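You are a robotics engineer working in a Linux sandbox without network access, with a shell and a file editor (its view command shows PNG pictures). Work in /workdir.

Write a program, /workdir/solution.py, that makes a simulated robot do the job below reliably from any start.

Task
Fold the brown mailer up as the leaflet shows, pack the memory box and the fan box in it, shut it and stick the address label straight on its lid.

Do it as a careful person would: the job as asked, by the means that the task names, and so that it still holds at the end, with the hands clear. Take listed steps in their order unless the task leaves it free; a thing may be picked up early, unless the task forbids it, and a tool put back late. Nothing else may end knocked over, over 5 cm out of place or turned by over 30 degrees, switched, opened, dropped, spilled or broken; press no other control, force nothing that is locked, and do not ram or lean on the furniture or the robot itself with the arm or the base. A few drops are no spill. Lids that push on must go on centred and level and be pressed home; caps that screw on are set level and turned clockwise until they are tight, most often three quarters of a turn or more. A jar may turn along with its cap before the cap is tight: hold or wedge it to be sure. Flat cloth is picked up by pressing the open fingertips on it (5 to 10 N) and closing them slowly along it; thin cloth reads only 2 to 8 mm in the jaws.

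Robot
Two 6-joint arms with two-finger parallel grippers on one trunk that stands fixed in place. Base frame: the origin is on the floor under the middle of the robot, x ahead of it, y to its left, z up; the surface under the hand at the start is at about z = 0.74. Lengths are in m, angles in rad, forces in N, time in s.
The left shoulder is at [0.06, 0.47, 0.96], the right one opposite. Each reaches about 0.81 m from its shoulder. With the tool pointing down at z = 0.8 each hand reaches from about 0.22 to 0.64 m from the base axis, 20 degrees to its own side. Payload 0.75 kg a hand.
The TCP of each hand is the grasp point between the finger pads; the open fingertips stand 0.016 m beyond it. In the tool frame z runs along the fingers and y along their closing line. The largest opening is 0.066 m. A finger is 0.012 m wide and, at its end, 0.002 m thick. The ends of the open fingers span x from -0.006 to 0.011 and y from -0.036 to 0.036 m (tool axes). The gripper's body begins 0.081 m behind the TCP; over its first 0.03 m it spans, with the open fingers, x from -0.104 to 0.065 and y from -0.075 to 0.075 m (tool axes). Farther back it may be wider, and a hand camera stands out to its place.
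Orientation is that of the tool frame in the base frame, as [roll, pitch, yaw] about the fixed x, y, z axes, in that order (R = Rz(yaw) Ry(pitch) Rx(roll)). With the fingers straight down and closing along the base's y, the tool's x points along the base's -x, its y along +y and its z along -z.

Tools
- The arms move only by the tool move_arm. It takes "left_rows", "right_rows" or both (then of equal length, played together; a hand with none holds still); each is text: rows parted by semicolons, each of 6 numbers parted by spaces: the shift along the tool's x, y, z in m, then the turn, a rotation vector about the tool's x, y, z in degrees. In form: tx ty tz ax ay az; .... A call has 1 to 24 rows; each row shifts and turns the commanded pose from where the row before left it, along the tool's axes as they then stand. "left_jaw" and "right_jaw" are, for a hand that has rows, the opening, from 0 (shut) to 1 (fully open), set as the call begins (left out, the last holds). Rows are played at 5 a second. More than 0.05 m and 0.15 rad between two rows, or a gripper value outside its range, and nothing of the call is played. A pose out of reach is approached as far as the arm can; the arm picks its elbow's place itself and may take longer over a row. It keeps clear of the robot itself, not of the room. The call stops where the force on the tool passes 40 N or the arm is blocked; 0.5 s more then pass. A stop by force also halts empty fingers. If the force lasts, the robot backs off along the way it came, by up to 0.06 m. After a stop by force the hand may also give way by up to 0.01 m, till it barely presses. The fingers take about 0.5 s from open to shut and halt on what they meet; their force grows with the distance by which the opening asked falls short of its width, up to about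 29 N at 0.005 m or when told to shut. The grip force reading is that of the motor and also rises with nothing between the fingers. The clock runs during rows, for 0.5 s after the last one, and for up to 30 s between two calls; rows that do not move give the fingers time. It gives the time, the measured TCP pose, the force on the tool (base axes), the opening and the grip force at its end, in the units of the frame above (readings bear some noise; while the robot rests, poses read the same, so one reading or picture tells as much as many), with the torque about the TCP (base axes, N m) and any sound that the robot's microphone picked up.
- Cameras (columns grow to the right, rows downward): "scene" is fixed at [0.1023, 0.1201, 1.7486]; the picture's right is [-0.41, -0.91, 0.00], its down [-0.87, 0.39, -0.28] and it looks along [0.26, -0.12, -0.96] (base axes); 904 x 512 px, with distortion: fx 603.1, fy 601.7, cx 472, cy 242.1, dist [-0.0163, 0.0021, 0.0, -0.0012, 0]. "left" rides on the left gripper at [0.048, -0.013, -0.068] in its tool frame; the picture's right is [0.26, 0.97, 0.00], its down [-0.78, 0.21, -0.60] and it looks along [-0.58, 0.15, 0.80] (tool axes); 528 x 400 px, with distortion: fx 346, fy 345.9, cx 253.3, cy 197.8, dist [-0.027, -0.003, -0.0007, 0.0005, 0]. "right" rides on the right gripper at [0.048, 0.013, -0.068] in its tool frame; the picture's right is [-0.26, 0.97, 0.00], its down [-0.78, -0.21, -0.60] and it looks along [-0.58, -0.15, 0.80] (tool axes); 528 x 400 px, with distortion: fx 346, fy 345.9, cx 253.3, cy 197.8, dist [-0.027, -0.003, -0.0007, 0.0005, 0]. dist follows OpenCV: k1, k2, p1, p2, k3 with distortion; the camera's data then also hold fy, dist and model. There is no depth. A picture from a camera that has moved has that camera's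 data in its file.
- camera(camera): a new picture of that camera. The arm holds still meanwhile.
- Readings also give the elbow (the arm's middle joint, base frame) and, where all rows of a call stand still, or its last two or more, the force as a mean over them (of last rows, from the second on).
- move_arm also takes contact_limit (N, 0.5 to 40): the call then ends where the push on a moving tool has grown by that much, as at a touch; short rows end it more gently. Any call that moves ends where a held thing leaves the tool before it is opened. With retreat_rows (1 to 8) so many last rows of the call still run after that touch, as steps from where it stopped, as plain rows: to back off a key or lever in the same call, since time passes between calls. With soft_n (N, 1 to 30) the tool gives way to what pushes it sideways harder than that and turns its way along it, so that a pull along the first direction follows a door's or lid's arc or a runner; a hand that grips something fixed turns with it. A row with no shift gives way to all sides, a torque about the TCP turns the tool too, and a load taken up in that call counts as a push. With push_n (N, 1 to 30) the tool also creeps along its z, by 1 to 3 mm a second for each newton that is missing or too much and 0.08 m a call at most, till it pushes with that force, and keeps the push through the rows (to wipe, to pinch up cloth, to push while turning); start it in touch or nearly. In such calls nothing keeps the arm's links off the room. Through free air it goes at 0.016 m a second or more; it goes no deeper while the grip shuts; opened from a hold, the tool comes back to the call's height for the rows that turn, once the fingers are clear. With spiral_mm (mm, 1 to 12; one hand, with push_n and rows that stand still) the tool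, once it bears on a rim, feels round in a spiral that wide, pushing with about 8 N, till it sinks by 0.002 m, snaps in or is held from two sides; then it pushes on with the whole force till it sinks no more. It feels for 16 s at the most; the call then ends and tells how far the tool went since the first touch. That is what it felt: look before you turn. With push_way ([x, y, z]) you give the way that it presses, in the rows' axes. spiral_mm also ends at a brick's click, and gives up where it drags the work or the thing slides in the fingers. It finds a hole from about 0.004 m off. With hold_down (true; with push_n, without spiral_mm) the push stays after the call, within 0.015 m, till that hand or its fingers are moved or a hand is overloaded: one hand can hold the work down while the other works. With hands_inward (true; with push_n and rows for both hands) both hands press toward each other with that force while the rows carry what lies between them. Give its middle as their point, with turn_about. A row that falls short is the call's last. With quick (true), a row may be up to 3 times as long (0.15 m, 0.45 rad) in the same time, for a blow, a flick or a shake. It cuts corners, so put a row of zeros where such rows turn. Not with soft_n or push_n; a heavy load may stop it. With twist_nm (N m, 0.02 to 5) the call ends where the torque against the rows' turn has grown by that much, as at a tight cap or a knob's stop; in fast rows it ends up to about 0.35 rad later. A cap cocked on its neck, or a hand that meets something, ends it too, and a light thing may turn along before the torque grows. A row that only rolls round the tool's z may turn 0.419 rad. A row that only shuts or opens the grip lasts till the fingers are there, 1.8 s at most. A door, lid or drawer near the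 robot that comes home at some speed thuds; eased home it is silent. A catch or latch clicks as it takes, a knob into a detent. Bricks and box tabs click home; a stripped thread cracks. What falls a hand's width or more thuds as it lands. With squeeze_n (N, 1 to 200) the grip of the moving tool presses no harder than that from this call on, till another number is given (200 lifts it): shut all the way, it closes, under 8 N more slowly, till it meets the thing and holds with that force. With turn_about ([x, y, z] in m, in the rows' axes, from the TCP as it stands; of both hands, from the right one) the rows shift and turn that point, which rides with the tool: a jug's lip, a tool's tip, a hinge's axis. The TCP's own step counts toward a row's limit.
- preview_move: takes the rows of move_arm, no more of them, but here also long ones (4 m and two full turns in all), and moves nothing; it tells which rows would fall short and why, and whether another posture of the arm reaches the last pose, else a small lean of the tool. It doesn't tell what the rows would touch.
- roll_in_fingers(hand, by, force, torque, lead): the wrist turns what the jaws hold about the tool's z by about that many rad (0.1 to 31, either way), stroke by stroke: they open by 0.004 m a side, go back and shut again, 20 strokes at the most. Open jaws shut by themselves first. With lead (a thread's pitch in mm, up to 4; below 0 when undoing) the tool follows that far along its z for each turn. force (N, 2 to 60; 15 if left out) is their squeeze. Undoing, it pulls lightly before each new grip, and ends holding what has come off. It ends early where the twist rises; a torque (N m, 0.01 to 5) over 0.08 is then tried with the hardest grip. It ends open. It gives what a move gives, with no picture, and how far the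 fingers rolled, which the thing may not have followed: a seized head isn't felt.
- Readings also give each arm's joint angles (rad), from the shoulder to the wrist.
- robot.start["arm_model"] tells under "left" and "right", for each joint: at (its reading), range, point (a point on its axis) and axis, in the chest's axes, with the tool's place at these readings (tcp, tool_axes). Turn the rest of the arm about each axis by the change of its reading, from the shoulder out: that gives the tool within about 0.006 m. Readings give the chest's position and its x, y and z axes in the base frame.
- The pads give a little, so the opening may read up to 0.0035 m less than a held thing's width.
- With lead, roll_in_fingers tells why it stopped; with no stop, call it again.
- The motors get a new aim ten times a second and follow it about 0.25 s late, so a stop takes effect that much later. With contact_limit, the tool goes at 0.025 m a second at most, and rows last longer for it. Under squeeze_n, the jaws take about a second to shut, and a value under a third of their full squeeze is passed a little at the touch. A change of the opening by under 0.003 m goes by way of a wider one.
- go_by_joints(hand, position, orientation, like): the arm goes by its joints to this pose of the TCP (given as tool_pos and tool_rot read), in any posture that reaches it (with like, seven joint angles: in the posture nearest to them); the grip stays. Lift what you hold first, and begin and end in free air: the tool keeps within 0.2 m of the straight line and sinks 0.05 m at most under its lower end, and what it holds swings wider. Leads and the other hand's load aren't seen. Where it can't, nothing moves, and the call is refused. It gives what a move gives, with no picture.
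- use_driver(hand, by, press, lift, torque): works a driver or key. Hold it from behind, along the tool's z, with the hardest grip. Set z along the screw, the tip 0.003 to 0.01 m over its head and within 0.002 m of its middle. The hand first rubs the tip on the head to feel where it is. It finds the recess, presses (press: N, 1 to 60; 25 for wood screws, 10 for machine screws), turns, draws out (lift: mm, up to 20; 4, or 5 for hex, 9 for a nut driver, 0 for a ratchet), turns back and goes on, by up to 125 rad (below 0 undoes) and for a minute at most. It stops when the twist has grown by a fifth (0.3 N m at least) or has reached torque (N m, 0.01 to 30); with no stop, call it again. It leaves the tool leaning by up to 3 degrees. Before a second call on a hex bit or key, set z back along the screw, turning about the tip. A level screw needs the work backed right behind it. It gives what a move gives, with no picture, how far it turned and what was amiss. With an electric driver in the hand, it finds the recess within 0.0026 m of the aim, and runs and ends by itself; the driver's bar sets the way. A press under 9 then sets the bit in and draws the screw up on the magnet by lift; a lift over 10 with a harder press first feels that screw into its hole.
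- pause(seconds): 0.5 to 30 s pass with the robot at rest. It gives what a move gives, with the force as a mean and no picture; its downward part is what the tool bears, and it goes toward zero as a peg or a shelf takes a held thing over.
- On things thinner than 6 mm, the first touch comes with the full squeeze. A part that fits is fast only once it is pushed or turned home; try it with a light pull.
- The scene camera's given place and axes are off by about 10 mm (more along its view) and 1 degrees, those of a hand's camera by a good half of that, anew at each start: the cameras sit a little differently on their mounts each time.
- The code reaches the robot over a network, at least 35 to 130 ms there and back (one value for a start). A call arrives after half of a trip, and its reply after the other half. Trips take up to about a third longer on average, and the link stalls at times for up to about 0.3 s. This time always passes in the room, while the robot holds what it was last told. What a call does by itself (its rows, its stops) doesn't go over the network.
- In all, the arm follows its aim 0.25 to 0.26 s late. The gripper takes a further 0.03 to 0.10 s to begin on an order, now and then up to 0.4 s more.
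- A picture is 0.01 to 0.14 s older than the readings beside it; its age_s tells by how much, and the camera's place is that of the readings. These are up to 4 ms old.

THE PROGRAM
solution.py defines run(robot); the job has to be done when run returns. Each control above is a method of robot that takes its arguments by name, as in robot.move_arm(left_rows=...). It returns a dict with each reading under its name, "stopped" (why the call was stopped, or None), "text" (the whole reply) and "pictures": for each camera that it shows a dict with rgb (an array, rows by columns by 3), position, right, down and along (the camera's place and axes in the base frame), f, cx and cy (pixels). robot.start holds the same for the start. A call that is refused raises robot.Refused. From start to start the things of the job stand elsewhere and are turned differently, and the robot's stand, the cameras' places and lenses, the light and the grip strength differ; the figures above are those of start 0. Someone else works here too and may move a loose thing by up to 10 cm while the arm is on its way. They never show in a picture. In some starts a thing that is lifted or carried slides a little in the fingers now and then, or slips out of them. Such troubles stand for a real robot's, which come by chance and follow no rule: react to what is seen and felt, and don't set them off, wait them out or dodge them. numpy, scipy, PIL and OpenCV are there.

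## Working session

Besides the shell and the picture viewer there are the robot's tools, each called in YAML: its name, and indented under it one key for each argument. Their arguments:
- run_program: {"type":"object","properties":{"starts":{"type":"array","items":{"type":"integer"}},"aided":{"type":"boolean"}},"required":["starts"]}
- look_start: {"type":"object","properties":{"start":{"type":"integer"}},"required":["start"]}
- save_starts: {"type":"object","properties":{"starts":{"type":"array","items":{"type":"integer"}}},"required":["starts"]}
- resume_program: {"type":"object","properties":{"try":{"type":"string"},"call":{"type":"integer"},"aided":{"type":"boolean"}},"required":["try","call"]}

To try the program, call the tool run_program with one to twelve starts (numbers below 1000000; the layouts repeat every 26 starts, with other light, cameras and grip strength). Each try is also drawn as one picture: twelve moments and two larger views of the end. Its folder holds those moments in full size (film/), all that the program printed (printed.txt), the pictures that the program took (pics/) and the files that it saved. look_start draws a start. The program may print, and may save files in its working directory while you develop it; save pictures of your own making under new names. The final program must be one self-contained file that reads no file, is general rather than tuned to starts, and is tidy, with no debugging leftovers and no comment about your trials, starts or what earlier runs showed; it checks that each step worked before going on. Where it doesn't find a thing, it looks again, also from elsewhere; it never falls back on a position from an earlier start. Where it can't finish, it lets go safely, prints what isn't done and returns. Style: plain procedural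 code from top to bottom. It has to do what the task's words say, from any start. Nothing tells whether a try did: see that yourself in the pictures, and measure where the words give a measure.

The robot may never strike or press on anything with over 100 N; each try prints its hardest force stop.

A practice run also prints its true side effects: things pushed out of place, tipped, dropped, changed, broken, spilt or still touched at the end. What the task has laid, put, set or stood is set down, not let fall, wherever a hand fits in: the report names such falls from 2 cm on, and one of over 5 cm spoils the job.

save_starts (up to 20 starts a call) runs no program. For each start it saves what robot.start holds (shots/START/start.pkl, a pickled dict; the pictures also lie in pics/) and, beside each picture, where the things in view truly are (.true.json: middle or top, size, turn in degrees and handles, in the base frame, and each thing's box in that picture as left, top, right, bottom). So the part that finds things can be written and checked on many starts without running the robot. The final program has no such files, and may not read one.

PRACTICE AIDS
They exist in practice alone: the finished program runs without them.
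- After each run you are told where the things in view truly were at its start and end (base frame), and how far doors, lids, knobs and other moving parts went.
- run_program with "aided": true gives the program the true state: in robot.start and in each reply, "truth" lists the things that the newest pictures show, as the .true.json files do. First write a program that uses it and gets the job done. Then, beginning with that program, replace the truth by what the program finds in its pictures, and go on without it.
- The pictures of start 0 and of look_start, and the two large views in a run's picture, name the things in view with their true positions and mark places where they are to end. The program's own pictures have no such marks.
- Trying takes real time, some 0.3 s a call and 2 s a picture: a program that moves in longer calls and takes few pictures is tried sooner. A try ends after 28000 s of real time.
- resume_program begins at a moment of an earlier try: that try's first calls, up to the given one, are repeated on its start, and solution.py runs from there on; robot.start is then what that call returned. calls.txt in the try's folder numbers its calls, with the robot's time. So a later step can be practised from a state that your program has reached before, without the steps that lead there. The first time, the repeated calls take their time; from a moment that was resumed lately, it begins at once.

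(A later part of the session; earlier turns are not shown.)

```bash
cd /workdir && cat dev/part_8label.py dev/part_9run.py
```

```text
# ---------------------------------------------------------------- the label

LABEL_PLACE = shift(19.6, 0, 70)


def push_to_labelling():
    """Pushes the shut mailer into the right hand's reach. It runs a little ahead of the fingers and turns less."""
    place = off_edge(*LABELLING)
    fingers, last = tool((-101, -14, 25), 180, 25, 0), place @ spot(-9, 5, 3)
    while mailer['pose'][1, 3] > place[1, 3] + 20:
        with attempt('floor'):
            stand_back()
            travel(L, mailer['pose'] @ shift(-15, 0, 0) @ fingers, 66)
            move(L, *[T @ fingers for T in through([mailer['pose'], mailer['pose'], last], 6, 2)], step=6)
            move(L, behind(aim(L), 40))
            mailer['pose'] = place


def at_label_end(fingers, pitch, lift, gap):
    """The lower finger under the label's free end, which it has bent up by the angle lift."""
    end = things['feeder'] @ shift(5, -33 - 24 * cos(lift), 75 + 24 * sin(lift))
    return end @ turn((-1, 0, 0), pitch) @ shift(0, 11, gap / 2) @ fingers


def peeling(fingers, pitch, last):
    """The poses with which the hand gets under the label's end, bends it up, and draws the label off."""
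    under = at_label_end(fingers, pitch, -5, 36)
    ahead = make(-15 * things['feeder'][:3, 1]) @ under
    return ([above(ahead, 27), ahead, under],
            [at_label_end(fingers, pitch, lift, 36) for lift in np.linspace(5, pitch - 5, 7)],
            [things['feeder'] @ shift(5, v, 75) @ turn((-1, 0, 0), angle) @ shift(0, -46 - v, 1.5) @ fingers
             for angle, v in np.linspace((pitch, -33), (last, 62), 16)])


def over_lid(fingers, height):
    """The hand at this height over the lid, with the label's far end lying at the lid's back edge."""
    return (mailer['pose'] @ shift(21, 57 - np.sqrt(100 ** 2 - height ** 2), 70 + height)
            @ turn((-1, 0, 0), max(18, 26 - height / 5)) @ fingers)


def peel_label():
    """Peels the label off by its free end; tells how the fingers stand to it."""
    def margin(way):
        courses = through(sum(peeling(*way), []), 8, 3), [over_lid(way[0], height) for height in (50, 5)]
        return min(*[ease(R, poses, 36, ['feeder', 'other arm', *PANELS]) for poses in courses], 10)

    stances = [shift(0, 0, -1.5) @ bite(0, 0, toward, hand_up) for toward in (120, 133, 106, 94) for hand_up in (1, -1)]
    fingers, pitch, last = max(((stance, *angles) for angles in product((55, 60, 65), (36, 52))
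                                for stance in stances), key=margin)
    (over, ahead, under), lifting, drawing = peeling(fingers, pitch, last)
    log('peel', heading(fingers[:, 2]), pitch, last, margin((fingers, pitch, last)))
    travel(R, over, 36, through([over, ahead, under, *lifting, *drawing], 8, 3))
    move(R, ahead, step=6)
    settle(R, under, 1.5)
    move(R, *lifting)
    for gap in (26, 16, 7):
        move(R, at_label_end(fingers, pitch, pitch - 5, gap), step=3, jaw=gap)
    grip(R, 0)
    tell('label gripped', [R])
    move(R, *drawing, above(drawing[-1], 25), step=4)
    arm[R]['load'] = apply(inv(fingers), skin((-43, 33), (0, 100), (-25, 0)))
    return fingers


def dab(u, v, height=69):
    return mailer['pose'] @ LABEL_PLACE @ tool((u, v, height - 70), 180, 25, 0)


def press_shut():
    """Bears on the front of the lid for a while; tells whether it has gone all the way down."""
    travel(L, dab(-20, -42, 110), 0)
    move(L, dab(-20, -42, 66), step=4)
    bear(L, 8)
    wait(6)
    tell('shut', [L])
    down = where(L)[2, 3] < 75
    move(L, dab(-20, -42, 100), step=5, press=0 * UP)
    return down


def see_label(*poses):
    """Finds the label near one of these poses."""
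    for _ in range(3):
        view = view_of(L, apply(poses[0], solid(oblong(-60, 60, -80, 80), 0)), (220, 270), 12)
        score, seen = max((search([view], 'label', pose, 25, 24) for pose in poses), key=lambda found: found[0])
        seen_thing('label', score, seen, [view], poses[0])
        if score > LOOKS['label'][1]:
            return seen
    raise Failed('the label is not seen')


def lay_label(fingers):
    """Lowers the label onto the lid, far end first; the left hand holds it there while the right one lets go."""
    hover, place = above(over_lid(fingers, 50), 22), mailer['pose'] @ LABEL_PLACE
    travel(R, above(hover, 25))
    arm[R]['load'] = np.zeros((0, 3))
    settle(R, hover)
    seen = see_label(*[place @ shift(0, -30, 72) @ turn((-1, 0, 0), droop) @ shift(0, 42, 0)
                       for droop in (32, 26, 38, 20)])
    righting = level(place @ shift(0, 7, 0)) @ inv(level(seen)) @ make((where(R) - hover)[:3, 3] * (1, 1, 0))
    travel(L, behind(dab(0, 20), 90), 0)
    settle(R, righting @ above(hover, -10))
    righting = aim(R) @ inv(above(hover, -10))
    tell('hover', [R])
    move(R, *[righting @ over_lid(fingers, height) for height in (50, 40, 30, 20, 10, 5)], step=3)
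    tell('laid', [R])
    move(L, dab(0, 20, 80))
    move(L, dab(0, 20), step=4)
    bear(L, 6)
    grip(R, 14)
    move(R, make(-24 * mailer['pose'][:3, 1] + 3 * UP) @ aim(R), step=3)
    move(R, above(aim(R), 40))
    tell('let go', [L, R])
    move(L, dab(0, 20, 82), step=5, press=0 * UP)


def press_label():
    """Dabs the label down all over; rubbing would drag the mailer along."""
    for u, count in ((0, 8), (-26, 4), (26, 4)):
        for v in np.linspace(48, -46, count):
            move(L, dab(u, v, 80))
            move(L, *[dab(u, v)] * 3, step=5, press=-6 * UP)
            move(L, dab(u, v, 80), step=7, press=0 * UP)
        tell('dabbed', [L])


def stick_label():
    press_shut()
    stuck = False
    while not stuck:
        with attempt():
            if locate(R, 'feeder'):
                lay_label(peel_label())
                stuck = True
    park(R)
    press_label()


def finish():
    """Presses the lid home once more. The label then shows whether the lid lies level."""
    for _ in range(3):
        down = press_shut()
        look()
        seen = see_label(*[mailer['pose'] @ turn((-1, 0, 0), gape, (0, 56, 70)) @ LABEL_PLACE for gape in (0, 15, 30)])
        if askew(level(seen), mailer['pose']) > 6:
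            raise Failed('the label lies askew')
        if down and askew(seen, level(seen)) < 5:
            return
    raise Failed('the lid does not stay down')


# ---------------------------------------------------------------- the job

STEPS = [(find_mailer, 'find the mailer'),
         (find_things, 'find the boxes and the label'),
         (make_room, 'make room for folding'),
         (fold_front, 'fold the front wall'),
         (fold_back, 'fold the back wall'),
         (fold_left_ears, 'fold the left ears'),
         (fold_left_side, 'fold the left side'),
         (fold_right_ears, 'fold the right ears'),
         (fold_right_side, 'fold the right side'),
         (fold_right_wing, 'fold the right wing'),
         (pack, 'pack the boxes'),
         (shut, 'shut the lid'),
         (push_to_labelling, 'bring the mailer to the label'),
         (stick_label, 'stick the label on'),
         (finish, 'make sure that the lid is down and the label straight')]


def run(robot):
    begin(robot)
    for done, (step, _) in enumerate(STEPS):
        now['tries'] = 12
        try:
            step()
        except (Failed, robot.Refused) as trouble:
            print('Stopped: %s. Not done: %s.' % (trouble, '; '.join(text for _, text in STEPS[done:])))
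            for hand in arm:
                take_over(hand)
                back_off(hand)
            break
    for hand in arm:
        with suppress(Failed, robot.Refused):
            park(hand)
```

```bash
cd /workdir && dev/final && cp solution.py final_b.py && wc solution.py && grep -n -E "log\(|tell\(|seen_thing|truth|open\(" solution.py | head
```

```text
undefined set() unused set() lines 2258 long 0
 2258 12163 93060 solution.py
658:    red, _, blue = cv2.split(np.log(cv2.GaussianBlur(rgb, (0, 0), 0.7) + 2))
947:        return np.log(gains[i] + gains[j] + 8).sum() + 3 * min(np.linalg.norm(rays[i] - rays[j]), 0.7) - 0.12 * way
```

run_program:
  starts: [244,245,246,247,248,249,250,251,252,253,254,255]

```text
start 244: the program ran to its end; ended at 1544 s after 793 calls; force stops 0; side effects: none; picture: runs/088_start244/film.png
truly, at the start (base frame, m): brown mailer middle [0.4, 0.376, 0.741], turned -106.0 degrees; memory box middle [0.443, 0.029, 0.748], turned 96.0 degrees; brown mailer inside top [0.404, 0.375, 0.743], turned -106.0 degrees; fan box middle [0.33, 0.029, 0.751], turned 84.0 degrees; address label middle [0.406, -0.157, 0.815], turned -91.0 degrees; brown mailer front wall middle [0.313, 0.401, 0.741], turned to 0.0 degrees (shut 90.0, open 0.0); brown mailer right outer wall middle [0.365, 0.254, 0.741], turned to -0.0 degrees (shut 90.0, open 0.0); brown mailer right front ear middle [0.283, 0.29, 0.741], turned to -0.0 degrees (shut 90.0, open 0.0); brown mailer back wall middle [0.487, 0.351, 0.741], turned to -0.0 degrees (shut 90.0, open 0.0); label feeder middle [0.432, -0.158, 0.777], turned -91.0 degrees; brown mailer right wall top middle [0.355, 0.218, 0.741], turned to 0.0 degrees (shut 90.0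, open 0.0); brown mailer right back ear middle [0.454, 0.241, 0.741], turned to 0.0 degrees (shut 90.0, open 0.0); brown mailer left front ear middle [0.346, 0.511, 0.741], turned to -0.0 degrees (shut 90.0, open 0.0); brown mailer left outer wall middle [0.435, 0.499, 0.741], turned to -0.0 degrees (shut 90.0, open 0.0); brown mailer right inner wall middle [0.345, 0.182, 0.741], turned to 0.0 degrees (shut 90.0, open 0.0); brown mailer left back ear middle [0.517, 0.462, 0.741], turned to 0.0 degrees (shut 90.0, open 0.0)
truly, at the end (base frame, m): address label middle [0.39, 0.139, 0.809], turned -74.0 degrees; label feeder middle [0.432, -0.158, 0.777], turned -91.0 degrees; brown mailer left wall top middle [0.363, 0.246, 0.809], turned to 93.0 degrees (shut 90.0, open 0.0); brown mailer left outer wall middle [0.362, 0.249, 0.776], turned to 89.6 degrees (shut 90.0, open 0.0); brown mailer left back ear middle [0.394, 0.254, 0.775], turned to 89.5 degrees (shut 90.0, open 0.0); brown mailer left inner wall middle [0.364, 0.242, 0.776], turned to 86.4 degrees (shut 90.0, open 0.0); brown mailer left lid wing middle [0.369, 0.237, 0.782], turned to 94.0 degrees (shut 90.0, open 0.0); brown mailer left front ear middle [0.33, 0.237, 0.776], turned to 89.5 degrees (shut 90.0, open 0.0); brown mailer lid middle [0.389, 0.16, 0.807], turned to 93.6 degrees (shut 90.0, open 0.0); brown mailer back wall middle [0.441, 0.174, 0.776], turned to 88.8 degrees (shut 90.0, open 0.0); brown mailer tuck flap middle [0.335, 0.145, 0.774], turned to 85.7 degrees (shut 90.0, open 0.0); brown mailer front wall middle [0.329, 0.144, 0.775], turned to 85.2 degrees (shut 90.0, open 0.0); mailer leaflet middle [0.613, -0.068, 0.873], turned -88.0 degrees
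truly, parts that move: brown mailer front wall turns from 90 (shut) to 0 (open) degrees: 0 at the start, 0 to 146.2 on the way, 85.2 at the end; brown mailer right outer wall turns from 90 (shut) to 0 (open) degrees: -0 at the start, -3.4 to 90.4 on the way, 89.6 at the end; brown mailer right front ear turns from 90 (shut) to 0 (open) degrees: -0 at the start, -22.6 to 152.6 on the way, 89.5 at the end; brown mailer back wall turns from 90 (shut) to 0 (open) degrees: -0 at the start, -0.1 to 151.7 on the way, 88.8 at the end; brown mailer right wall top turns from 90 (shut) to 0 (open) degrees: 0 at the start, -0.5 to 97.6 on the way, 94.5 at the end; brown mailer right back ear turns from 90 (shut) to 0 (open) degrees: 0 at the start, -36.7 to 141.3 on the way, 89.5 at the end; brown mailer left front ear turns from 90 (shut) to 0 (open) degrees: -0 at the start, -22.6 to 139.3 on the way, 89.5 at the end; brown mailer left outer wall turns from 90 (shut) to 0 (open) degrees: -0 at the start, -0.8 to 90.4 on the way, 89.6 at the end

start 245: the program ran to its end; ended at 1601 s after 818 calls; force stops 0; side effects: none; picture: runs/088_start245/film.png
truly, at the start (base frame, m): brown mailer middle [0.388, 0.398, 0.741], turned -84.0 degrees; memory box middle [0.396, 0.076, 0.748], turned -2.0 degrees; brown mailer inside top [0.392, 0.399, 0.743], turned -84.0 degrees; fan box middle [0.319, -0.003, 0.751], turned -7.0 degrees; address label middle [0.411, -0.163, 0.815], turned -78.0 degrees; label feeder middle [0.436, -0.158, 0.777], turned -78.0 degrees; brown mailer right inner wall middle [0.408, 0.198, 0.741], turned to 0.0 degrees (shut 90.0, open 0.0); brown mailer right wall top middle [0.405, 0.234, 0.741], turned to 0.0 degrees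 (shut 90.0, open 0.0); brown mailer front wall middle [0.299, 0.389, 0.741], turned to 0.0 degrees (shut 90.0, open 0.0); brown mailer right front ear middle [0.311, 0.275, 0.741], turned to -0.0 degrees (shut 90.0, open 0.0); brown mailer right outer wall middle [0.401, 0.271, 0.741], turned to -0.0 degrees (shut 90.0, open 0.0); mailer leaflet middle [0.63, -0.033, 0.873], turned -89.0 degrees; brown mailer left front ear middle [0.288, 0.504, 0.741], turned to -0.0 degrees (shut 90.0, open 0.0); brown mailer left outer wall middle [0.376, 0.525, 0.741], turned to -0.0 degrees (shut 90.0, open 0.0); brown mailer back wall middle [0.479, 0.407, 0.741], turned to -0.0 degrees (shut 90.0, open 0.0); brown mailer right back ear middle [0.488, 0.293, 0.741], turned to 0.0 degrees (shut 90.0, open 0.0)
truly, at the end (base frame, m): address label middle [0.392, 0.142, 0.809], turned -74.0 degrees; label feeder middle [0.436, -0.158, 0.777], turned -78.0 degrees; brown mailer left wall top middle [0.362, 0.25, 0.809], turned to 92.7 degrees (shut 90.0, open 0.0); brown mailer left outer wall middle [0.361, 0.253, 0.776], turned to 89.6 degrees (shut 90.0, open 0.0); brown mailer left lid wing middle [0.366, 0.243, 0.782], turned to 90.0 degrees (shut 90.0, open 0.0); brown mailer left inner wall middle [0.362, 0.246, 0.776], turned to 86.7 degrees (shut 90.0, open 0.0); brown mailer left front ear middle [0.329, 0.241, 0.776], turned to 89.5 degrees (shut 90.0, open 0.0); brown mailer lid middle [0.386, 0.163, 0.807], turned to 91.8 degrees (shut 90.0, open 0.0); brown mailer back wall middle [0.439, 0.178, 0.776], turned to 90.6 degrees (shut 90.0, open 0.0); brown mailer tuck flap middle [0.333, 0.149, 0.774], turned to 87.7 degrees (shut 90.0, open 0.0); brown mailer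 front wall middle [0.328, 0.148, 0.775], turned to 85.7 degrees (shut 90.0, open 0.0)
truly, parts that move: brown mailer right inner wall turns from 90 (shut) to 0 (open) degrees: 0 at the start, 0 to 111.5 on the way, 84.9 at the end; brown mailer right wall top turns from 90 (shut) to 0 (open) degrees: 0 at the start, -0.5 to 95 on the way, 94.5 at the end; brown mailer front wall turns from 90 (shut) to 0 (open) degrees: 0 at the start, 0 to 146.7 on the way, 85.7 at the end; brown mailer right front ear turns from 90 (shut) to 0 (open) degrees: -0 at the start, -23.6 to 150.4 on the way, 89.5 at the end; brown mailer right outer wall turns from 90 (shut) to 0 (open) degrees: -0 at the start, -5.2 to 90.4 on the way, 89.6 at the end; brown mailer left front ear turns from 90 (shut) to 0 (open) degrees: -0 at the start, -23.6 to 137.5 on the way, 89.5 at the end; brown mailer left outer wall turns from 90 (shut) to 0 (open) degrees: -0 at the start, -0.4 to 90.4 on the way, 89.6 at the end; brown mailer back wall turns from 90 (shut) to 0 (open) degrees: -0 at the start, -0 to 151.3 on the way, 90.6 at the end

start 246: the program ran to its end; ended at 1637 s after 810 calls; force stops 0; side effects: none; picture: runs/088_start246/film.png
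truly, at the start (base frame, m): brown mailer middle [0.314, 0.224, 0.741], turned -87.0 degrees; memory box middle [0.409, -0.04, 0.748], turned -161.0 degrees; brown mailer inside top [0.318, 0.224, 0.743], turned -87.0 degrees; fan box middle [0.406, -0.139, 0.751], turned -8.0 degrees; address label middle [0.331, -0.268, 0.815], turned -101.0 degrees; brown mailer back wall middle [0.405, 0.229, 0.741], turned to -0.0 degrees (shut 90.0, open 0.0); brown mailer right back ear middle [0.409, 0.114, 0.741], turned to 0.0 degrees (shut 90.0, open 0.0); brown mailer right outer wall middle [0.321, 0.096, 0.741], turned to -0.0 degrees (shut 90.0, open 0.0); brown mailer lid middle [0.493, 0.233, 0.741], turned to -0.0 degrees (shut 90.0, open 0.0); brown mailer right wall top middle [0.323, 0.059, 0.741], turned to 0.0 degrees (shut 90.0, open 0.0); brown mailer right lid wing middle [0.499, 0.126, 0.741], turned to 0.0 degrees (shut 90.0, open 0.0); label feeder middle [0.356, -0.272, 0.777], turned -101.0 degrees; brown mailer front wall middle [0.224, 0.219, 0.741], turned to -0.0 degrees (shut 90.0, open 0.0); brown mailer left back ear middle [0.397, 0.343, 0.741], turned to 0.0 degrees (shut 90.0, open 0.0); brown mailer right front ear middle [0.231, 0.104, 0.741], turned to -0.0 degrees (shut 90.0, open 0.0); brown mailer right inner wall middle [0.325, 0.022, 0.741], turned to 0.0 degrees (shut 90.0, open 0.0)
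truly, at the end (base frame, m): brown mailer middle [0.383, 0.165, 0.741], turned -74.0 degrees; address label middle [0.388, 0.149, 0.809], turned -74.0 degrees; label feeder middle [0.356, -0.272, 0.777], turned -101.0 degrees; brown mailer left wall top middle [0.359, 0.252, 0.809], turned to 92.3 degrees (shut 90.0, open 0.0); brown mailer left outer wall middle [0.358, 0.255, 0.776], turned to 89.6 degrees (shut 90.0, open 0.0); brown mailer left inner wall middle [0.36, 0.248, 0.776], turned to 87.0 degrees (shut 90.0, open 0.0); brown mailer left front ear middle [0.326, 0.243, 0.776], turned to 89.5 degrees (shut 90.0, open 0.0); brown mailer lid middle [0.388, 0.166, 0.807], turned to 95.1 degrees (shut 90.0, open 0.0); mailer leaflet middle [0.626, -0.131, 0.873], turned -87.0 degrees; brown mailer back wall middle [0.439, 0.181, 0.776], turned to 87.3 degrees (shut 90.0, open 0.0); brown mailer tuck flap middle [0.334, 0.151, 0.774], turned to 84.1 degrees (shut 90.0, open 0.0); brown mailer front wall middle [0.326, 0.149, 0.775], turned to 85.2 degrees (shut 90.0, open 0.0)
truly, parts that move: brown mailer back wall turns from 90 (shut) to 0 (open) degrees: -0 at the start, -0.1 to 148.6 on the way, 87.3 at the end; brown mailer right back ear turns from 90 (shut) to 0 (open) degrees: 0 at the start, -29.7 to 142.1 on the way, 89.5 at the end; brown mailer right outer wall turns from 90 (shut) to 0 (open) degrees: -0 at the start, -4.2 to 90.4 on the way, 89.6 at the end; brown mailer lid turns from 90 (shut) to 0 (open) degrees: -0 at the start, -5.2 to 95.1 on the way, 95.1 at the end; brown mailer right wall top turns from 90 (shut) to 0 (open) degrees: 0 at the start, -0.5 to 97.9 on the way, 94.7 at the end; brown mailer right lid wing turns from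 90 (shut) to 0 (open) degrees: 0 at the start, 0 to 160.5 on the way, 94.6 at the end; brown mailer front wall turns from 90 (shut) to 0 (open) degrees: -0 at the start, -0 to 145.6 on the way, 85.2 at the end; brown mailer left back ear turns from 90 (shut) to 0 (open) degrees: 0 at the start, -29.7 to 144.8 on the way, 89.5 at the end

start 247: the program ran to its end; ended at 1537 s after 781 calls; force stops 0; side effects: none; picture: runs/088_start247/film.png
truly, at the start (base frame, m): brown mailer middle [0.326, 0.325, 0.741], turned -94.0 degrees; memory box middle [0.404, 0.026, 0.748], turned -175.0 degrees; brown mailer inside top [0.33, 0.325, 0.743], turned -94.0 degrees; fan box middle [0.343, -0.111, 0.751], turned 111.0 degrees; address label middle [0.438, -0.23, 0.815], turned -91.0 degrees; brown mailer front wall middle [0.236, 0.33, 0.741], turned to -0.0 degrees (shut 90.0, open 0.0); brown mailer back wall middle [0.417, 0.319, 0.741], turned to -0.0 degrees (shut 90.0, open 0.0); brown mailer right outer wall middle [0.319, 0.198, 0.741], turned to -0.0 degrees (shut 90.0, open 0.0); brown mailer left outer wall middle [0.334, 0.452, 0.741], turned to -0.0 degrees (shut 90.0, open 0.0); brown mailer right front ear middle [0.23, 0.215, 0.741], turned to -0.0 degrees (shut 90.0, open 0.0); brown mailer left front ear middle [0.245, 0.445, 0.741], turned to -0.0 degrees (shut 90.0, open 0.0); brown mailer right back ear middle [0.408, 0.204, 0.741], turned to 0.0 degrees (shut 90.0, open 0.0); brown mailer left back ear middle [0.423, 0.434, 0.741], turned to 0.0 degrees (shut 90.0, open 0.0); brown mailer right wall top middle [0.316, 0.16, 0.741], turned to 0.0 degrees (shut 90.0, open 0.0); brown mailer left wall top middle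 [0.337, 0.489, 0.741], turned to 0.0 degrees (shut 90.0, open 0.0); brown mailer lid middle [0.506, 0.314, 0.741], turned to -0.0 degrees (shut 90.0, open 0.0)
truly, at the end (base frame, m): address label middle [0.399, 0.136, 0.809], turned -74.0 degrees; label feeder middle [0.464, -0.23, 0.777], turned -91.0 degrees; brown mailer left wall top middle [0.363, 0.245, 0.809], turned to 92.3 degrees (shut 90.0, open 0.0); brown mailer left outer wall middle [0.362, 0.249, 0.776], turned to 89.6 degrees (shut 90.0, open 0.0); brown mailer left inner wall middle [0.364, 0.242, 0.776], turned to 87.0 degrees (shut 90.0, open 0.0); brown mailer left lid wing middle [0.368, 0.237, 0.782], turned to 94.2 degrees (shut 90.0, open 0.0); brown mailer lid middle [0.388, 0.159, 0.807], turned to 92.6 degrees (shut 90.0, open 0.0); brown mailer back wall middle [0.441, 0.173, 0.776], turned to 89.8 degrees (shut 90.0, open 0.0); brown mailer tuck flap middle [0.335, 0.144, 0.774], turned to 86.8 degrees (shut 90.0, open 0.0); brown mailer front wall middle [0.33, 0.143, 0.775], turned to 85.6 degrees (shut 90.0, open 0.0); mailer leaflet middle [0.639, -0.085, 0.873], turned -90.0 degrees
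truly, parts that move: brown mailer front wall turns from 90 (shut) to 0 (open) degrees: -0 at the start, -0 to 145.2 on the way, 85.6 at the end; brown mailer back wall turns from 90 (shut) to 0 (open) degrees: -0 at the start, -0.1 to 153.4 on the way, 89.8 at the end; brown mailer right outer wall turns from 90 (shut) to 0 (open) degrees: -0 at the start, -0.8 to 90.4 on the way, 89.6 at the end; brown mailer left outer wall turns from 90 (shut) to 0 (open) degrees: -0 at the start, -0.8 to 90.4 on the way, 89.6 at the end; brown mailer right front ear turns from 90 (shut) to 0 (open) degrees: -0 at the start, -19.6 to 151.7 on the way, 89.5 at the end; brown mailer left front ear turns from 90 (shut) to 0 (open) degrees: -0 at the start, -19.6 to 139.9 on the way, 89.5 at the end; brown mailer right back ear turns from 90 (shut) to 0 (open) degrees: 0 at the start, -35 to 142.5 on the way, 89.5 at the end; brown mailer left back ear turns from 90 (shut) to 0 (open) degrees: 0 at the start, -48.9 to 145.6 on the way, 89.5 at the end

start 248: the program ran to its end; ended at 1711 s after 825 calls; force stops 0; side effects: none; picture: runs/088_start248/film.png
truly, at the start (base frame, m): brown mailer middle [0.364, 0.23, 0.741], turned -73.0 degrees; memory box middle [0.393, -0.115, 0.748], turned 10.0 degrees; brown mailer inside top [0.367, 0.231, 0.743], turned -73.0 degrees; fan box middle [0.329, -0.204, 0.751], turned 174.0 degrees; address label middle [0.404, -0.319, 0.815], turned -91.0 degrees; brown mailer right front ear middle [0.312, 0.094, 0.741], turned to -0.0 degrees (shut 90.0, open 0.0); brown mailer right outer wall middle [0.401, 0.107, 0.741], turned to -0.0 degrees (shut 90.0, open 0.0); brown mailer front wall middle [0.277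, 0.203, 0.741], turned to 0.0 degrees (shut 90.0, open 0.0); brown mailer right wall top middle [0.411, 0.072, 0.741], turned to 0.0 degrees (shut 90.0, open 0.0); brown mailer right inner wall middle [0.422, 0.037, 0.741], turned to 0.0 degrees (shut 90.0, open 0.0); label feeder middle [0.43, -0.319, 0.777], turned -91.0 degrees; brown mailer right back ear middle [0.482, 0.145, 0.741], turned to 0.0 degrees (shut 90.0, open 0.0); mailer leaflet middle [0.612, -0.185, 0.873], turned -90.0 degrees; brown mailer back wall middle [0.45, 0.256, 0.741], turned to -0.0 degrees (shut 90.0, open 0.0); brown mailer left front ear middle [0.245, 0.314, 0.741], turned to -0.0 degrees (shut 90.0, open 0.0); brown mailer left outer wall middle [0.327, 0.352, 0.741], turned to -0.0 degrees (shut 90.0, open 0.0)
truly, at the end (base frame, m): address label middle [0.391, 0.147, 0.809], turned -72.0 degrees; label feeder middle [0.43, -0.319, 0.777], turned -91.0 degrees; brown mailer left wall top middle [0.359, 0.253, 0.809], turned to 92.6 degrees (shut 90.0, open 0.0); brown mailer left outer wall middle [0.358, 0.256, 0.776], turned to 89.6 degrees (shut 90.0, open 0.0); brown mailer left inner wall middle [0.361, 0.249, 0.776], turned to 86.8 degrees (shut 90.0, open 0.0); brown mailer left lid wing middle [0.368, 0.245, 0.782], turned to 94.3 degrees (shut 90.0, open 0.0); brown mailer left front ear middle [0.327, 0.242, 0.776], turned to 89.5 degrees (shut 90.0, open 0.0); mailer leaflet middle [0.612, -0.185, 0.873], turned -90.0 degrees; brown mailer lid middle [0.391, 0.168, 0.807], turned to 94.6 degrees (shut 90.0, open 0.0); brown mailer back wall middle [0.442, 0.184, 0.776], turned to 87.8 degrees (shut 90.0, open 0.0); brown mailer tuck flap middle [0.337, 0.151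, 0.774], turned to 84.6 degrees (shut 90.0, open 0.0); brown mailer front wall middle [0.33, 0.149, 0.775], turned to 85.2 degrees (shut 90.0, open 0.0)
truly, parts that move: brown mailer right front ear turns from 90 (shut) to 0 (open) degrees: -0 at the start, -20.7 to 152.2 on the way, 89.5 at the end; brown mailer right outer wall turns from 90 (shut) to 0 (open) degrees: -0 at the start, -0.9 to 90.4 on the way, 89.6 at the end; brown mailer front wall turns from 90 (shut) to 0 (open) degrees: 0 at the start, 0 to 145.6 on the way, 85.2 at the end; brown mailer right wall top turns from 90 (shut) to 0 (open) degrees: 0 at the start, -0.4 to 95.6 on the way, 94.7 at the end; brown mailer right inner wall turns from 90 (shut) to 0 (open) degrees: 0 at the start, 0 to 109.4 on the way, 84.7 at the end; brown mailer right back ear turns from 90 (shut) to 0 (open) degrees: 0 at the start, -41.9 to 141.6 on the way, 89.5 at the end; brown mailer back wall turns from 90 (shut) to 0 (open) degrees: -0 at the start, -0.1 to 151.5 on the way, 87.8 at the end; brown mailer left front ear turns from 90 (shut) to 0 (open) degrees: -0 at the start, -20.7 to 139.7 on the way, 89.5 at the end

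start 249: the program ran to its end; ended at 1625 s after 818 calls; force stops 0; side effects: none; picture: runs/088_start249/film.png
truly, at the start (base frame, m): brown mailer middle [0.359, 0.376, 0.741], turned -85.0 degrees; memory box middle [0.349, 0.031, 0.748], turned 137.0 degrees; brown mailer inside top [0.363, 0.376, 0.743], turned -85.0 degrees; fan box middle [0.313, -0.13, 0.751], turned -176.0 degrees; address label middle [0.345, -0.279, 0.815], turned -94.0 degrees; mailer leaflet middle [0.57, -0.139, 0.873], turned -97.0 degrees; brown mailer right inner wall middle [0.376, 0.175, 0.741], turned to 0.0 degrees (shut 90.0, open 0.0); label feeder middle [0.371, -0.28, 0.777], turned -94.0 degrees; brown mailer right wall top middle [0.373, 0.212, 0.741], turned to 0.0 degrees (shut 90.0, open 0.0); brown mailer back wall middle [0.449, 0.383, 0.741], turned to -0.0 degrees (shut 90.0, open 0.0); brown mailer left back ear middle [0.438, 0.498, 0.741], turned to 0.0 degrees (shut 90.0, open 0.0); brown mailer left outer wall middle [0.348, 0.503, 0.741], turned to -0.0 degrees (shut 90.0, open 0.0); brown mailer right outer wall middle [0.37, 0.249, 0.741], turned to -0.0 degrees (shut 90.0, open 0.0); brown mailer left wall top middle [0.345, 0.54, 0.741], turned to -0.0 degrees (shut 90.0, open 0.0); brown mailer left lid wing middle [0.529, 0.498, 0.741], turned to 0.0 degrees (shut 90.0, open 0.0); brown mailer lid middle [0.538, 0.391, 0.741], turned to -0.0 degrees (shut 90.0, open 0.0)
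truly, at the end (base frame, m): address label middle [0.404, 0.15, 0.809], turned -73.0 degrees; label feeder middle [0.37, -0.281, 0.777], turned -93.0 degrees; brown mailer left wall top middle [0.364, 0.251, 0.809], turned to 92.4 degrees (shut 90.0, open 0.0); brown mailer left outer wall middle [0.363, 0.255, 0.776], turned to 89.6 degrees (shut 90.0, open 0.0); brown mailer left back ear middle [0.394, 0.262, 0.775], turned to 89.5 degrees (shut 90.0, open 0.0); brown mailer left inner wall middle [0.365, 0.248, 0.776], turned to 87.0 degrees (shut 90.0, open 0.0); brown mailer left lid wing middle [0.372, 0.243, 0.782], turned to 95.1 degrees (shut 90.0, open 0.0); brown mailer left front ear middle [0.331, 0.24, 0.776], turned to 89.5 degrees (shut 90.0, open 0.0); mailer leaflet middle [0.57, -0.139, 0.873], turned -97.0 degrees; brown mailer lid middle [0.396, 0.167, 0.807], turned to 94.1 degrees (shut 90.0, open 0.0); brown mailer back wall middle [0.447, 0.184, 0.776], turned to 88.3 degrees (shut 90.0, open 0.0); brown mailer tuck flap middle [0.343, 0.149, 0.774], turned to 85.2 degrees (shut 90.0, open 0.0); brown mailer front wall middle [0.336, 0.147, 0.775], turned to 85.1 degrees (shut 90.0, open 0.0)
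truly, parts that move: brown mailer right inner wall turns from 90 (shut) to 0 (open) degrees: 0 at the start, 0 to 109.9 on the way, 84.9 at the end; brown mailer right wall top turns from 90 (shut) to 0 (open) degrees: 0 at the start, -0.5 to 97.7 on the way, 94.4 at the end; brown mailer back wall turns from 90 (shut) to 0 (open) degrees: -0 at the start, -0.1 to 151.6 on the way, 88.3 at the end; brown mailer left back ear turns from 90 (shut) to 0 (open) degrees: 0 at the start, -42.6 to 141.3 on the way, 89.5 at the end; brown mailer left outer wall turns from 90 (shut) to 0 (open) degrees: -0 at the start, -2.2 to 90.4 on the way, 89.6 at the end; brown mailer right outer wall turns from 90 (shut) to 0 (open) degrees: -0 at the start, -0.7 to 90.4 on the way, 89.6 at the end; brown mailer left wall top turns from 90 (shut) to 0 (open) degrees: -0 at the start, -0.9 to 97.7 on the way, 92.4 at the end; brown mailer left lid wing turns from 90 (shut) to 0 (open) degrees: 0 at the start, -0.1 to 161.3 on the way, 95.1 at the end

start 250: the program ran to its end; ended at 1670 s after 845 calls; force stops 0; side effects: none; picture: runs/088_start250/film.png
truly, at the start (base frame, m): brown mailer middle [0.455, 0.312, 0.741], turned -78.0 degrees; memory box middle [0.524, -0.037, 0.748], turned 112.0 degrees; brown mailer inside top [0.459, 0.312, 0.743], turned -78.0 degrees; fan box middle [0.369, 0.006, 0.751], turned 124.0 degrees; address label middle [0.476, -0.197, 0.815], turned -104.0 degrees; brown mailer front wall middle [0.366, 0.292, 0.741], turned to 0.0 degrees (shut 90.0, open 0.0); brown mailer right front ear middle [0.392, 0.18, 0.741], turned to -0.0 degrees (shut 90.0, open 0.0); brown mailer right outer wall middle [0.482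, 0.187, 0.741], turned to -0.0 degrees (shut 90.0, open 0.0); brown mailer left front ear middle [0.343, 0.405, 0.741], turned to -0.0 degrees (shut 90.0, open 0.0); brown mailer right wall top middle [0.49, 0.15, 0.741], turned to 0.0 degrees (shut 90.0, open 0.0); brown mailer back wall middle [0.543, 0.331, 0.741], turned to -0.0 degrees (shut 90.0, open 0.0); brown mailer left outer wall middle [0.427, 0.436, 0.741], turned to -0.0 degrees (shut 90.0, open 0.0); brown mailer right back ear middle [0.566, 0.218, 0.741], turned to 0.0 degrees (shut 90.0, open 0.0); brown mailer right inner wall middle [0.498, 0.115, 0.741], turned to 0.0 degrees (shut 90.0, open 0.0); brown mailer left wall top middle [0.419, 0.473, 0.741], turned to 0.0 degrees (shut 90.0, open 0.0); brown mailer left back ear middle [0.517, 0.443, 0.741], turned to 0.0 degrees (shut 90.0, open 0.0)
truly, at the end (base frame, m): address label middle [0.403, 0.154, 0.809], turned -76.0 degrees; brown mailer left wall top middle [0.371, 0.262, 0.809], turned to 92.5 degrees (shut 90.0, open 0.0); label feeder middle [0.501, -0.204, 0.777], turned -104.0 degrees; brown mailer left outer wall middle [0.37, 0.265, 0.776], turned to 89.6 degrees (shut 90.0, open 0.0); brown mailer left back ear middle [0.403, 0.269, 0.775], turned to 89.5 degrees (shut 90.0, open 0.0); brown mailer left front ear middle [0.338, 0.254, 0.776], turned to 89.5 degrees (shut 90.0, open 0.0); brown mailer left inner wall middle [0.372, 0.258, 0.776], turned to 86.9 degrees (shut 90.0, open 0.0); brown mailer left lid wing middle [0.379, 0.253, 0.782], turned to 94.5 degrees (shut 90.0, open 0.0); brown mailer lid middle [0.397, 0.175, 0.807], turned to 95.0 degrees (shut 90.0, open 0.0); brown mailer back wall middle [0.449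, 0.188, 0.776], turned to 87.4 degrees (shut 90.0, open 0.0); brown mailer tuck flap middle [0.342, 0.162, 0.774], turned to 84.1 degrees (shut 90.0, open 0.0); brown mailer front wall middle [0.334, 0.16, 0.775], turned to 85.2 degrees (shut 90.0, open 0.0)
truly, parts that move: brown mailer front wall turns from 90 (shut) to 0 (open) degrees: 0 at the start, 0 to 145.7 on the way, 85.2 at the end; brown mailer right front ear turns from 90 (shut) to 0 (open) degrees: -0 at the start, -21 to 153.3 on the way, 89.5 at the end; brown mailer right outer wall turns from 90 (shut) to 0 (open) degrees: -0 at the start, -4.3 to 90.4 on the way, 89.6 at the end; brown mailer left front ear turns from 90 (shut) to 0 (open) degrees: -0 at the start, -21 to 139.2 on the way, 89.5 at the end; brown mailer right wall top turns from 90 (shut) to 0 (open) degrees: 0 at the start, -0.5 to 99.6 on the way, 94.7 at the end; brown mailer back wall turns from 90 (shut) to 0 (open) degrees: -0 at the start, -0 to 152.7 on the way, 87.4 at the end; brown mailer left outer wall turns from 90 (shut) to 0 (open) degrees: -0 at the start, -0.8 to 90.4 on the way, 89.6 at the end; brown mailer right back ear turns from 90 (shut) to 0 (open) degrees: 0 at the start, -31.8 to 142.5 on the way, 89.5 at the end
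Trying again: the fan box is not where it was

start 251: the program ran to its end; ended at 1609 s after 803 calls; force stops 0; side effects: none; picture: runs/088_start251/film.png
truly, at the start (base frame, m): brown mailer middle [0.418, 0.257, 0.741], turned -78.0 degrees; memory box middle [0.375, -0.024, 0.748], turned -9.0 degrees; brown mailer inside top [0.422, 0.257, 0.743], turned -78.0 degrees; fan box middle [0.352, -0.138, 0.751], turned 154.0 degrees; address label middle [0.38, -0.269, 0.815], turned -83.0 degrees; brown mailer front wall middle [0.33, 0.238, 0.741], turned to 0.0 degrees (shut 90.0, open 0.0); brown mailer left outer wall middle [0.392, 0.381, 0.741], turned to -0.0 degrees (shut 90.0, open 0.0); brown mailer back wall middle [0.507, 0.275, 0.741], turned to -0.0 degrees (shut 90.0, open 0.0); brown mailer left front ear middle [0.308, 0.351, 0.741], turned to -0.0 degrees (shut 90.0, open 0.0); brown mailer left back ear middle [0.482, 0.387, 0.741], turned to 0.0 degrees (shut 90.0, open 0.0); brown mailer left wall top middle [0.385, 0.418, 0.741], turned to 0.0 degrees (shut 90.0, open 0.0); brown mailer left inner wall middle [0.377, 0.454, 0.741], turned to 0.0 degrees (shut 90.0, open 0.0); brown mailer right outer wall middle [0.444, 0.132, 0.741], turned to -0.0 degrees (shut 90.0, open 0.0); brown mailer right front ear middle [0.354, 0.126, 0.741], turned to -0.0 degrees (shut 90.0, open 0.0); brown mailer right back ear middle [0.529, 0.162, 0.741], turned to 0.0 degrees (shut 90.0, open 0.0); brown mailer lid middle [0.594, 0.293, 0.741], turned to -0.0 degrees (shut 90.0, open 0.0)
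truly, at the end (base frame, m): address label middle [0.383, 0.147, 0.809], turned -74.0 degrees; label feeder middle [0.405, -0.266, 0.777], turned -83.0 degrees; brown mailer left wall top middle [0.357, 0.252, 0.809], turned to 91.7 degrees (shut 90.0, open 0.0); brown mailer left outer wall middle [0.356, 0.255, 0.776], turned to 89.6 degrees (shut 90.0, open 0.0); brown mailer left back ear middle [0.389, 0.26, 0.775], turned to 89.5 degrees (shut 90.0, open 0.0); brown mailer left inner wall middle [0.358, 0.248, 0.776], turned to 87.7 degrees (shut 90.0, open 0.0); brown mailer left front ear middle [0.324, 0.243, 0.776], turned to 89.5 degrees (shut 90.0, open 0.0); brown mailer lid middle [0.385, 0.166, 0.808], turned to 94.1 degrees (shut 90.0, open 0.0); brown mailer back wall middle [0.437, 0.18, 0.776], turned to 87.5 degrees (shut 90.0, open 0.0); mailer leaflet middle [0.617, -0.139, 0.873], turned -96.0 degrees; brown mailer tuck flap middle [0.33, 0.151, 0.776], turned to 85.0 degrees (shut 90.0, open 0.0); brown mailer front wall middle [0.323, 0.149, 0.775], turned to 85.3 degrees (shut 90.0, open 0.0)
truly, parts that move: brown mailer front wall turns from 90 (shut) to 0 (open) degrees: 0 at the start, 0 to 145.5 on the way, 85.3 at the end; brown mailer left outer wall turns from 90 (shut) to 0 (open) degrees: -0 at the start, -0.6 to 90.4 on the way, 89.6 at the end; brown mailer back wall turns from 90 (shut) to 0 (open) degrees: -0 at the start, -0.1 to 151.1 on the way, 87.5 at the end; brown mailer left front ear turns from 90 (shut) to 0 (open) degrees: -0 at the start, -20.4 to 139.9 on the way, 89.5 at the end; brown mailer left back ear turns from 90 (shut) to 0 (open) degrees: 0 at the start, -40.3 to 146.1 on the way, 89.5 at the end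; brown mailer left wall top turns from 90 (shut) to 0 (open) degrees: 0 at the start, -0.8 to 97.6 on the way, 91.7 at the end; brown mailer left inner wall turns from 90 (shut) to 0 (open) degrees: 0 at the start, 0 to 110.4 on the way, 87.7 at the end; brown mailer right outer wall turns from 90 (shut) to 0 (open) degrees: -0 at the start, -1.1 to 90.4 on the way, 89.6 at the end

start 252: the program ran to its end; ended at 1643 s after 841 calls; force stops 0; side effects: none; picture: runs/088_start252/film.png
truly, at the start (base frame, m): brown mailer middle [0.399, 0.343, 0.741], turned -84.0 degrees; memory box middle [0.37, 0.027, 0.748], turned -4.0 degrees; brown mailer inside top [0.403, 0.343, 0.743], turned -84.0 degrees; fan box middle [0.372, -0.126, 0.751], turned 169.0 degrees; address label middle [0.315, -0.264, 0.815], turned -89.0 degrees; brown mailer back wall middle [0.49, 0.352, 0.741], turned to -0.0 degrees (shut 90.0, open 0.0); brown mailer front wall middle [0.31, 0.334, 0.741], turned to 0.0 degrees (shut 90.0, open 0.0); brown mailer right outer wall middle [0.412, 0.216, 0.741], turned to -0.0 degrees (shut 90.0, open 0.0); brown mailer left outer wall middle [0.387, 0.47, 0.741], turned to -0.0 degrees (shut 90.0, open 0.0); brown mailer right back ear middle [0.5, 0.237, 0.741], turned to 0.0 degrees (shut 90.0, open 0.0); brown mailer left back ear middle [0.476, 0.466, 0.741], turned to 0.0 degrees (shut 90.0, open 0.0); brown mailer left front ear middle [0.299, 0.448, 0.741], turned to -0.0 degrees (shut 90.0, open 0.0); brown mailer right wall top middle [0.416, 0.179, 0.741], turned to 0.0 degrees (shut 90.0, open 0.0); brown mailer left wall top middle [0.383, 0.507, 0.741], turned to 0.0 degrees (shut 90.0, open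 0.0); brown mailer lid middle [0.578, 0.361, 0.741], turned to -0.0 degrees (shut 90.0, open 0.0); brown mailer right inner wall middle [0.42, 0.142, 0.741], turned to 0.0 degrees (shut 90.0, open 0.0)
truly, at the end (base frame, m): address label middle [0.384, 0.15, 0.809], turned -75.0 degrees; label feeder middle [0.341, -0.264, 0.777], turned -89.0 degrees; brown mailer left wall top middle [0.359, 0.257, 0.809], turned to 93.2 degrees (shut 90.0, open 0.0); brown mailer left outer wall middle [0.358, 0.26, 0.776], turned to 89.6 degrees (shut 90.0, open 0.0); brown mailer left back ear middle [0.39, 0.265, 0.775], turned to 89.5 degrees (shut 90.0, open 0.0); brown mailer left inner wall middle [0.36, 0.253, 0.776], turned to 86.2 degrees (shut 90.0, open 0.0); brown mailer left lid wing middle [0.367, 0.248, 0.782], turned to 94.9 degrees (shut 90.0, open 0.0); brown mailer left front ear middle [0.326, 0.248, 0.776], turned to 89.5 degrees (shut 90.0, open 0.0); mailer leaflet middle [0.566, -0.133, 0.873], turned -91.0 degrees; brown mailer lid middle [0.386, 0.171, 0.807], turned to 94.7 degrees (shut 90.0, open 0.0); brown mailer back wall middle [0.438, 0.185, 0.776], turned to 87.6 degrees (shut 90.0, open 0.0); brown mailer front wall middle [0.325, 0.155, 0.775], turned to 85.2 degrees (shut 90.0, open 0.0)
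truly, parts that move: brown mailer back wall turns from 90 (shut) to 0 (open) degrees: -0 at the start, -0.1 to 148 on the way, 87.6 at the end; brown mailer front wall turns from 90 (shut) to 0 (open) degrees: 0 at the start, 0 to 146.4 on the way, 85.2 at the end; brown mailer right outer wall turns from 90 (shut) to 0 (open) degrees: -0 at the start, -0.7 to 90.4 on the way, 89.6 at the end; brown mailer left outer wall turns from 90 (shut) to 0 (open) degrees: -0 at the start, -0.3 to 90.4 on the way, 89.6 at the end; brown mailer right back ear turns from 90 (shut) to 0 (open) degrees: 0 at the start, -27.6 to 143.5 on the way, 89.5 at the end; brown mailer left back ear turns from 90 (shut) to 0 (open) degrees: 0 at the start, -27.8 to 143.3 on the way, 89.5 at the end; brown mailer left front ear turns from 90 (shut) to 0 (open) degrees: -0 at the start, -22.8 to 141.5 on the way, 89.5 at the end; brown mailer right wall top turns from 90 (shut) to 0 (open) degrees: 0 at the start, -0.4 to 96.8 on the way, 94.7 at the end

start 253: the program ran to its end; ended at 1524 s after 777 calls; force stops 0; side effects: none; picture: runs/088_start253/film.png
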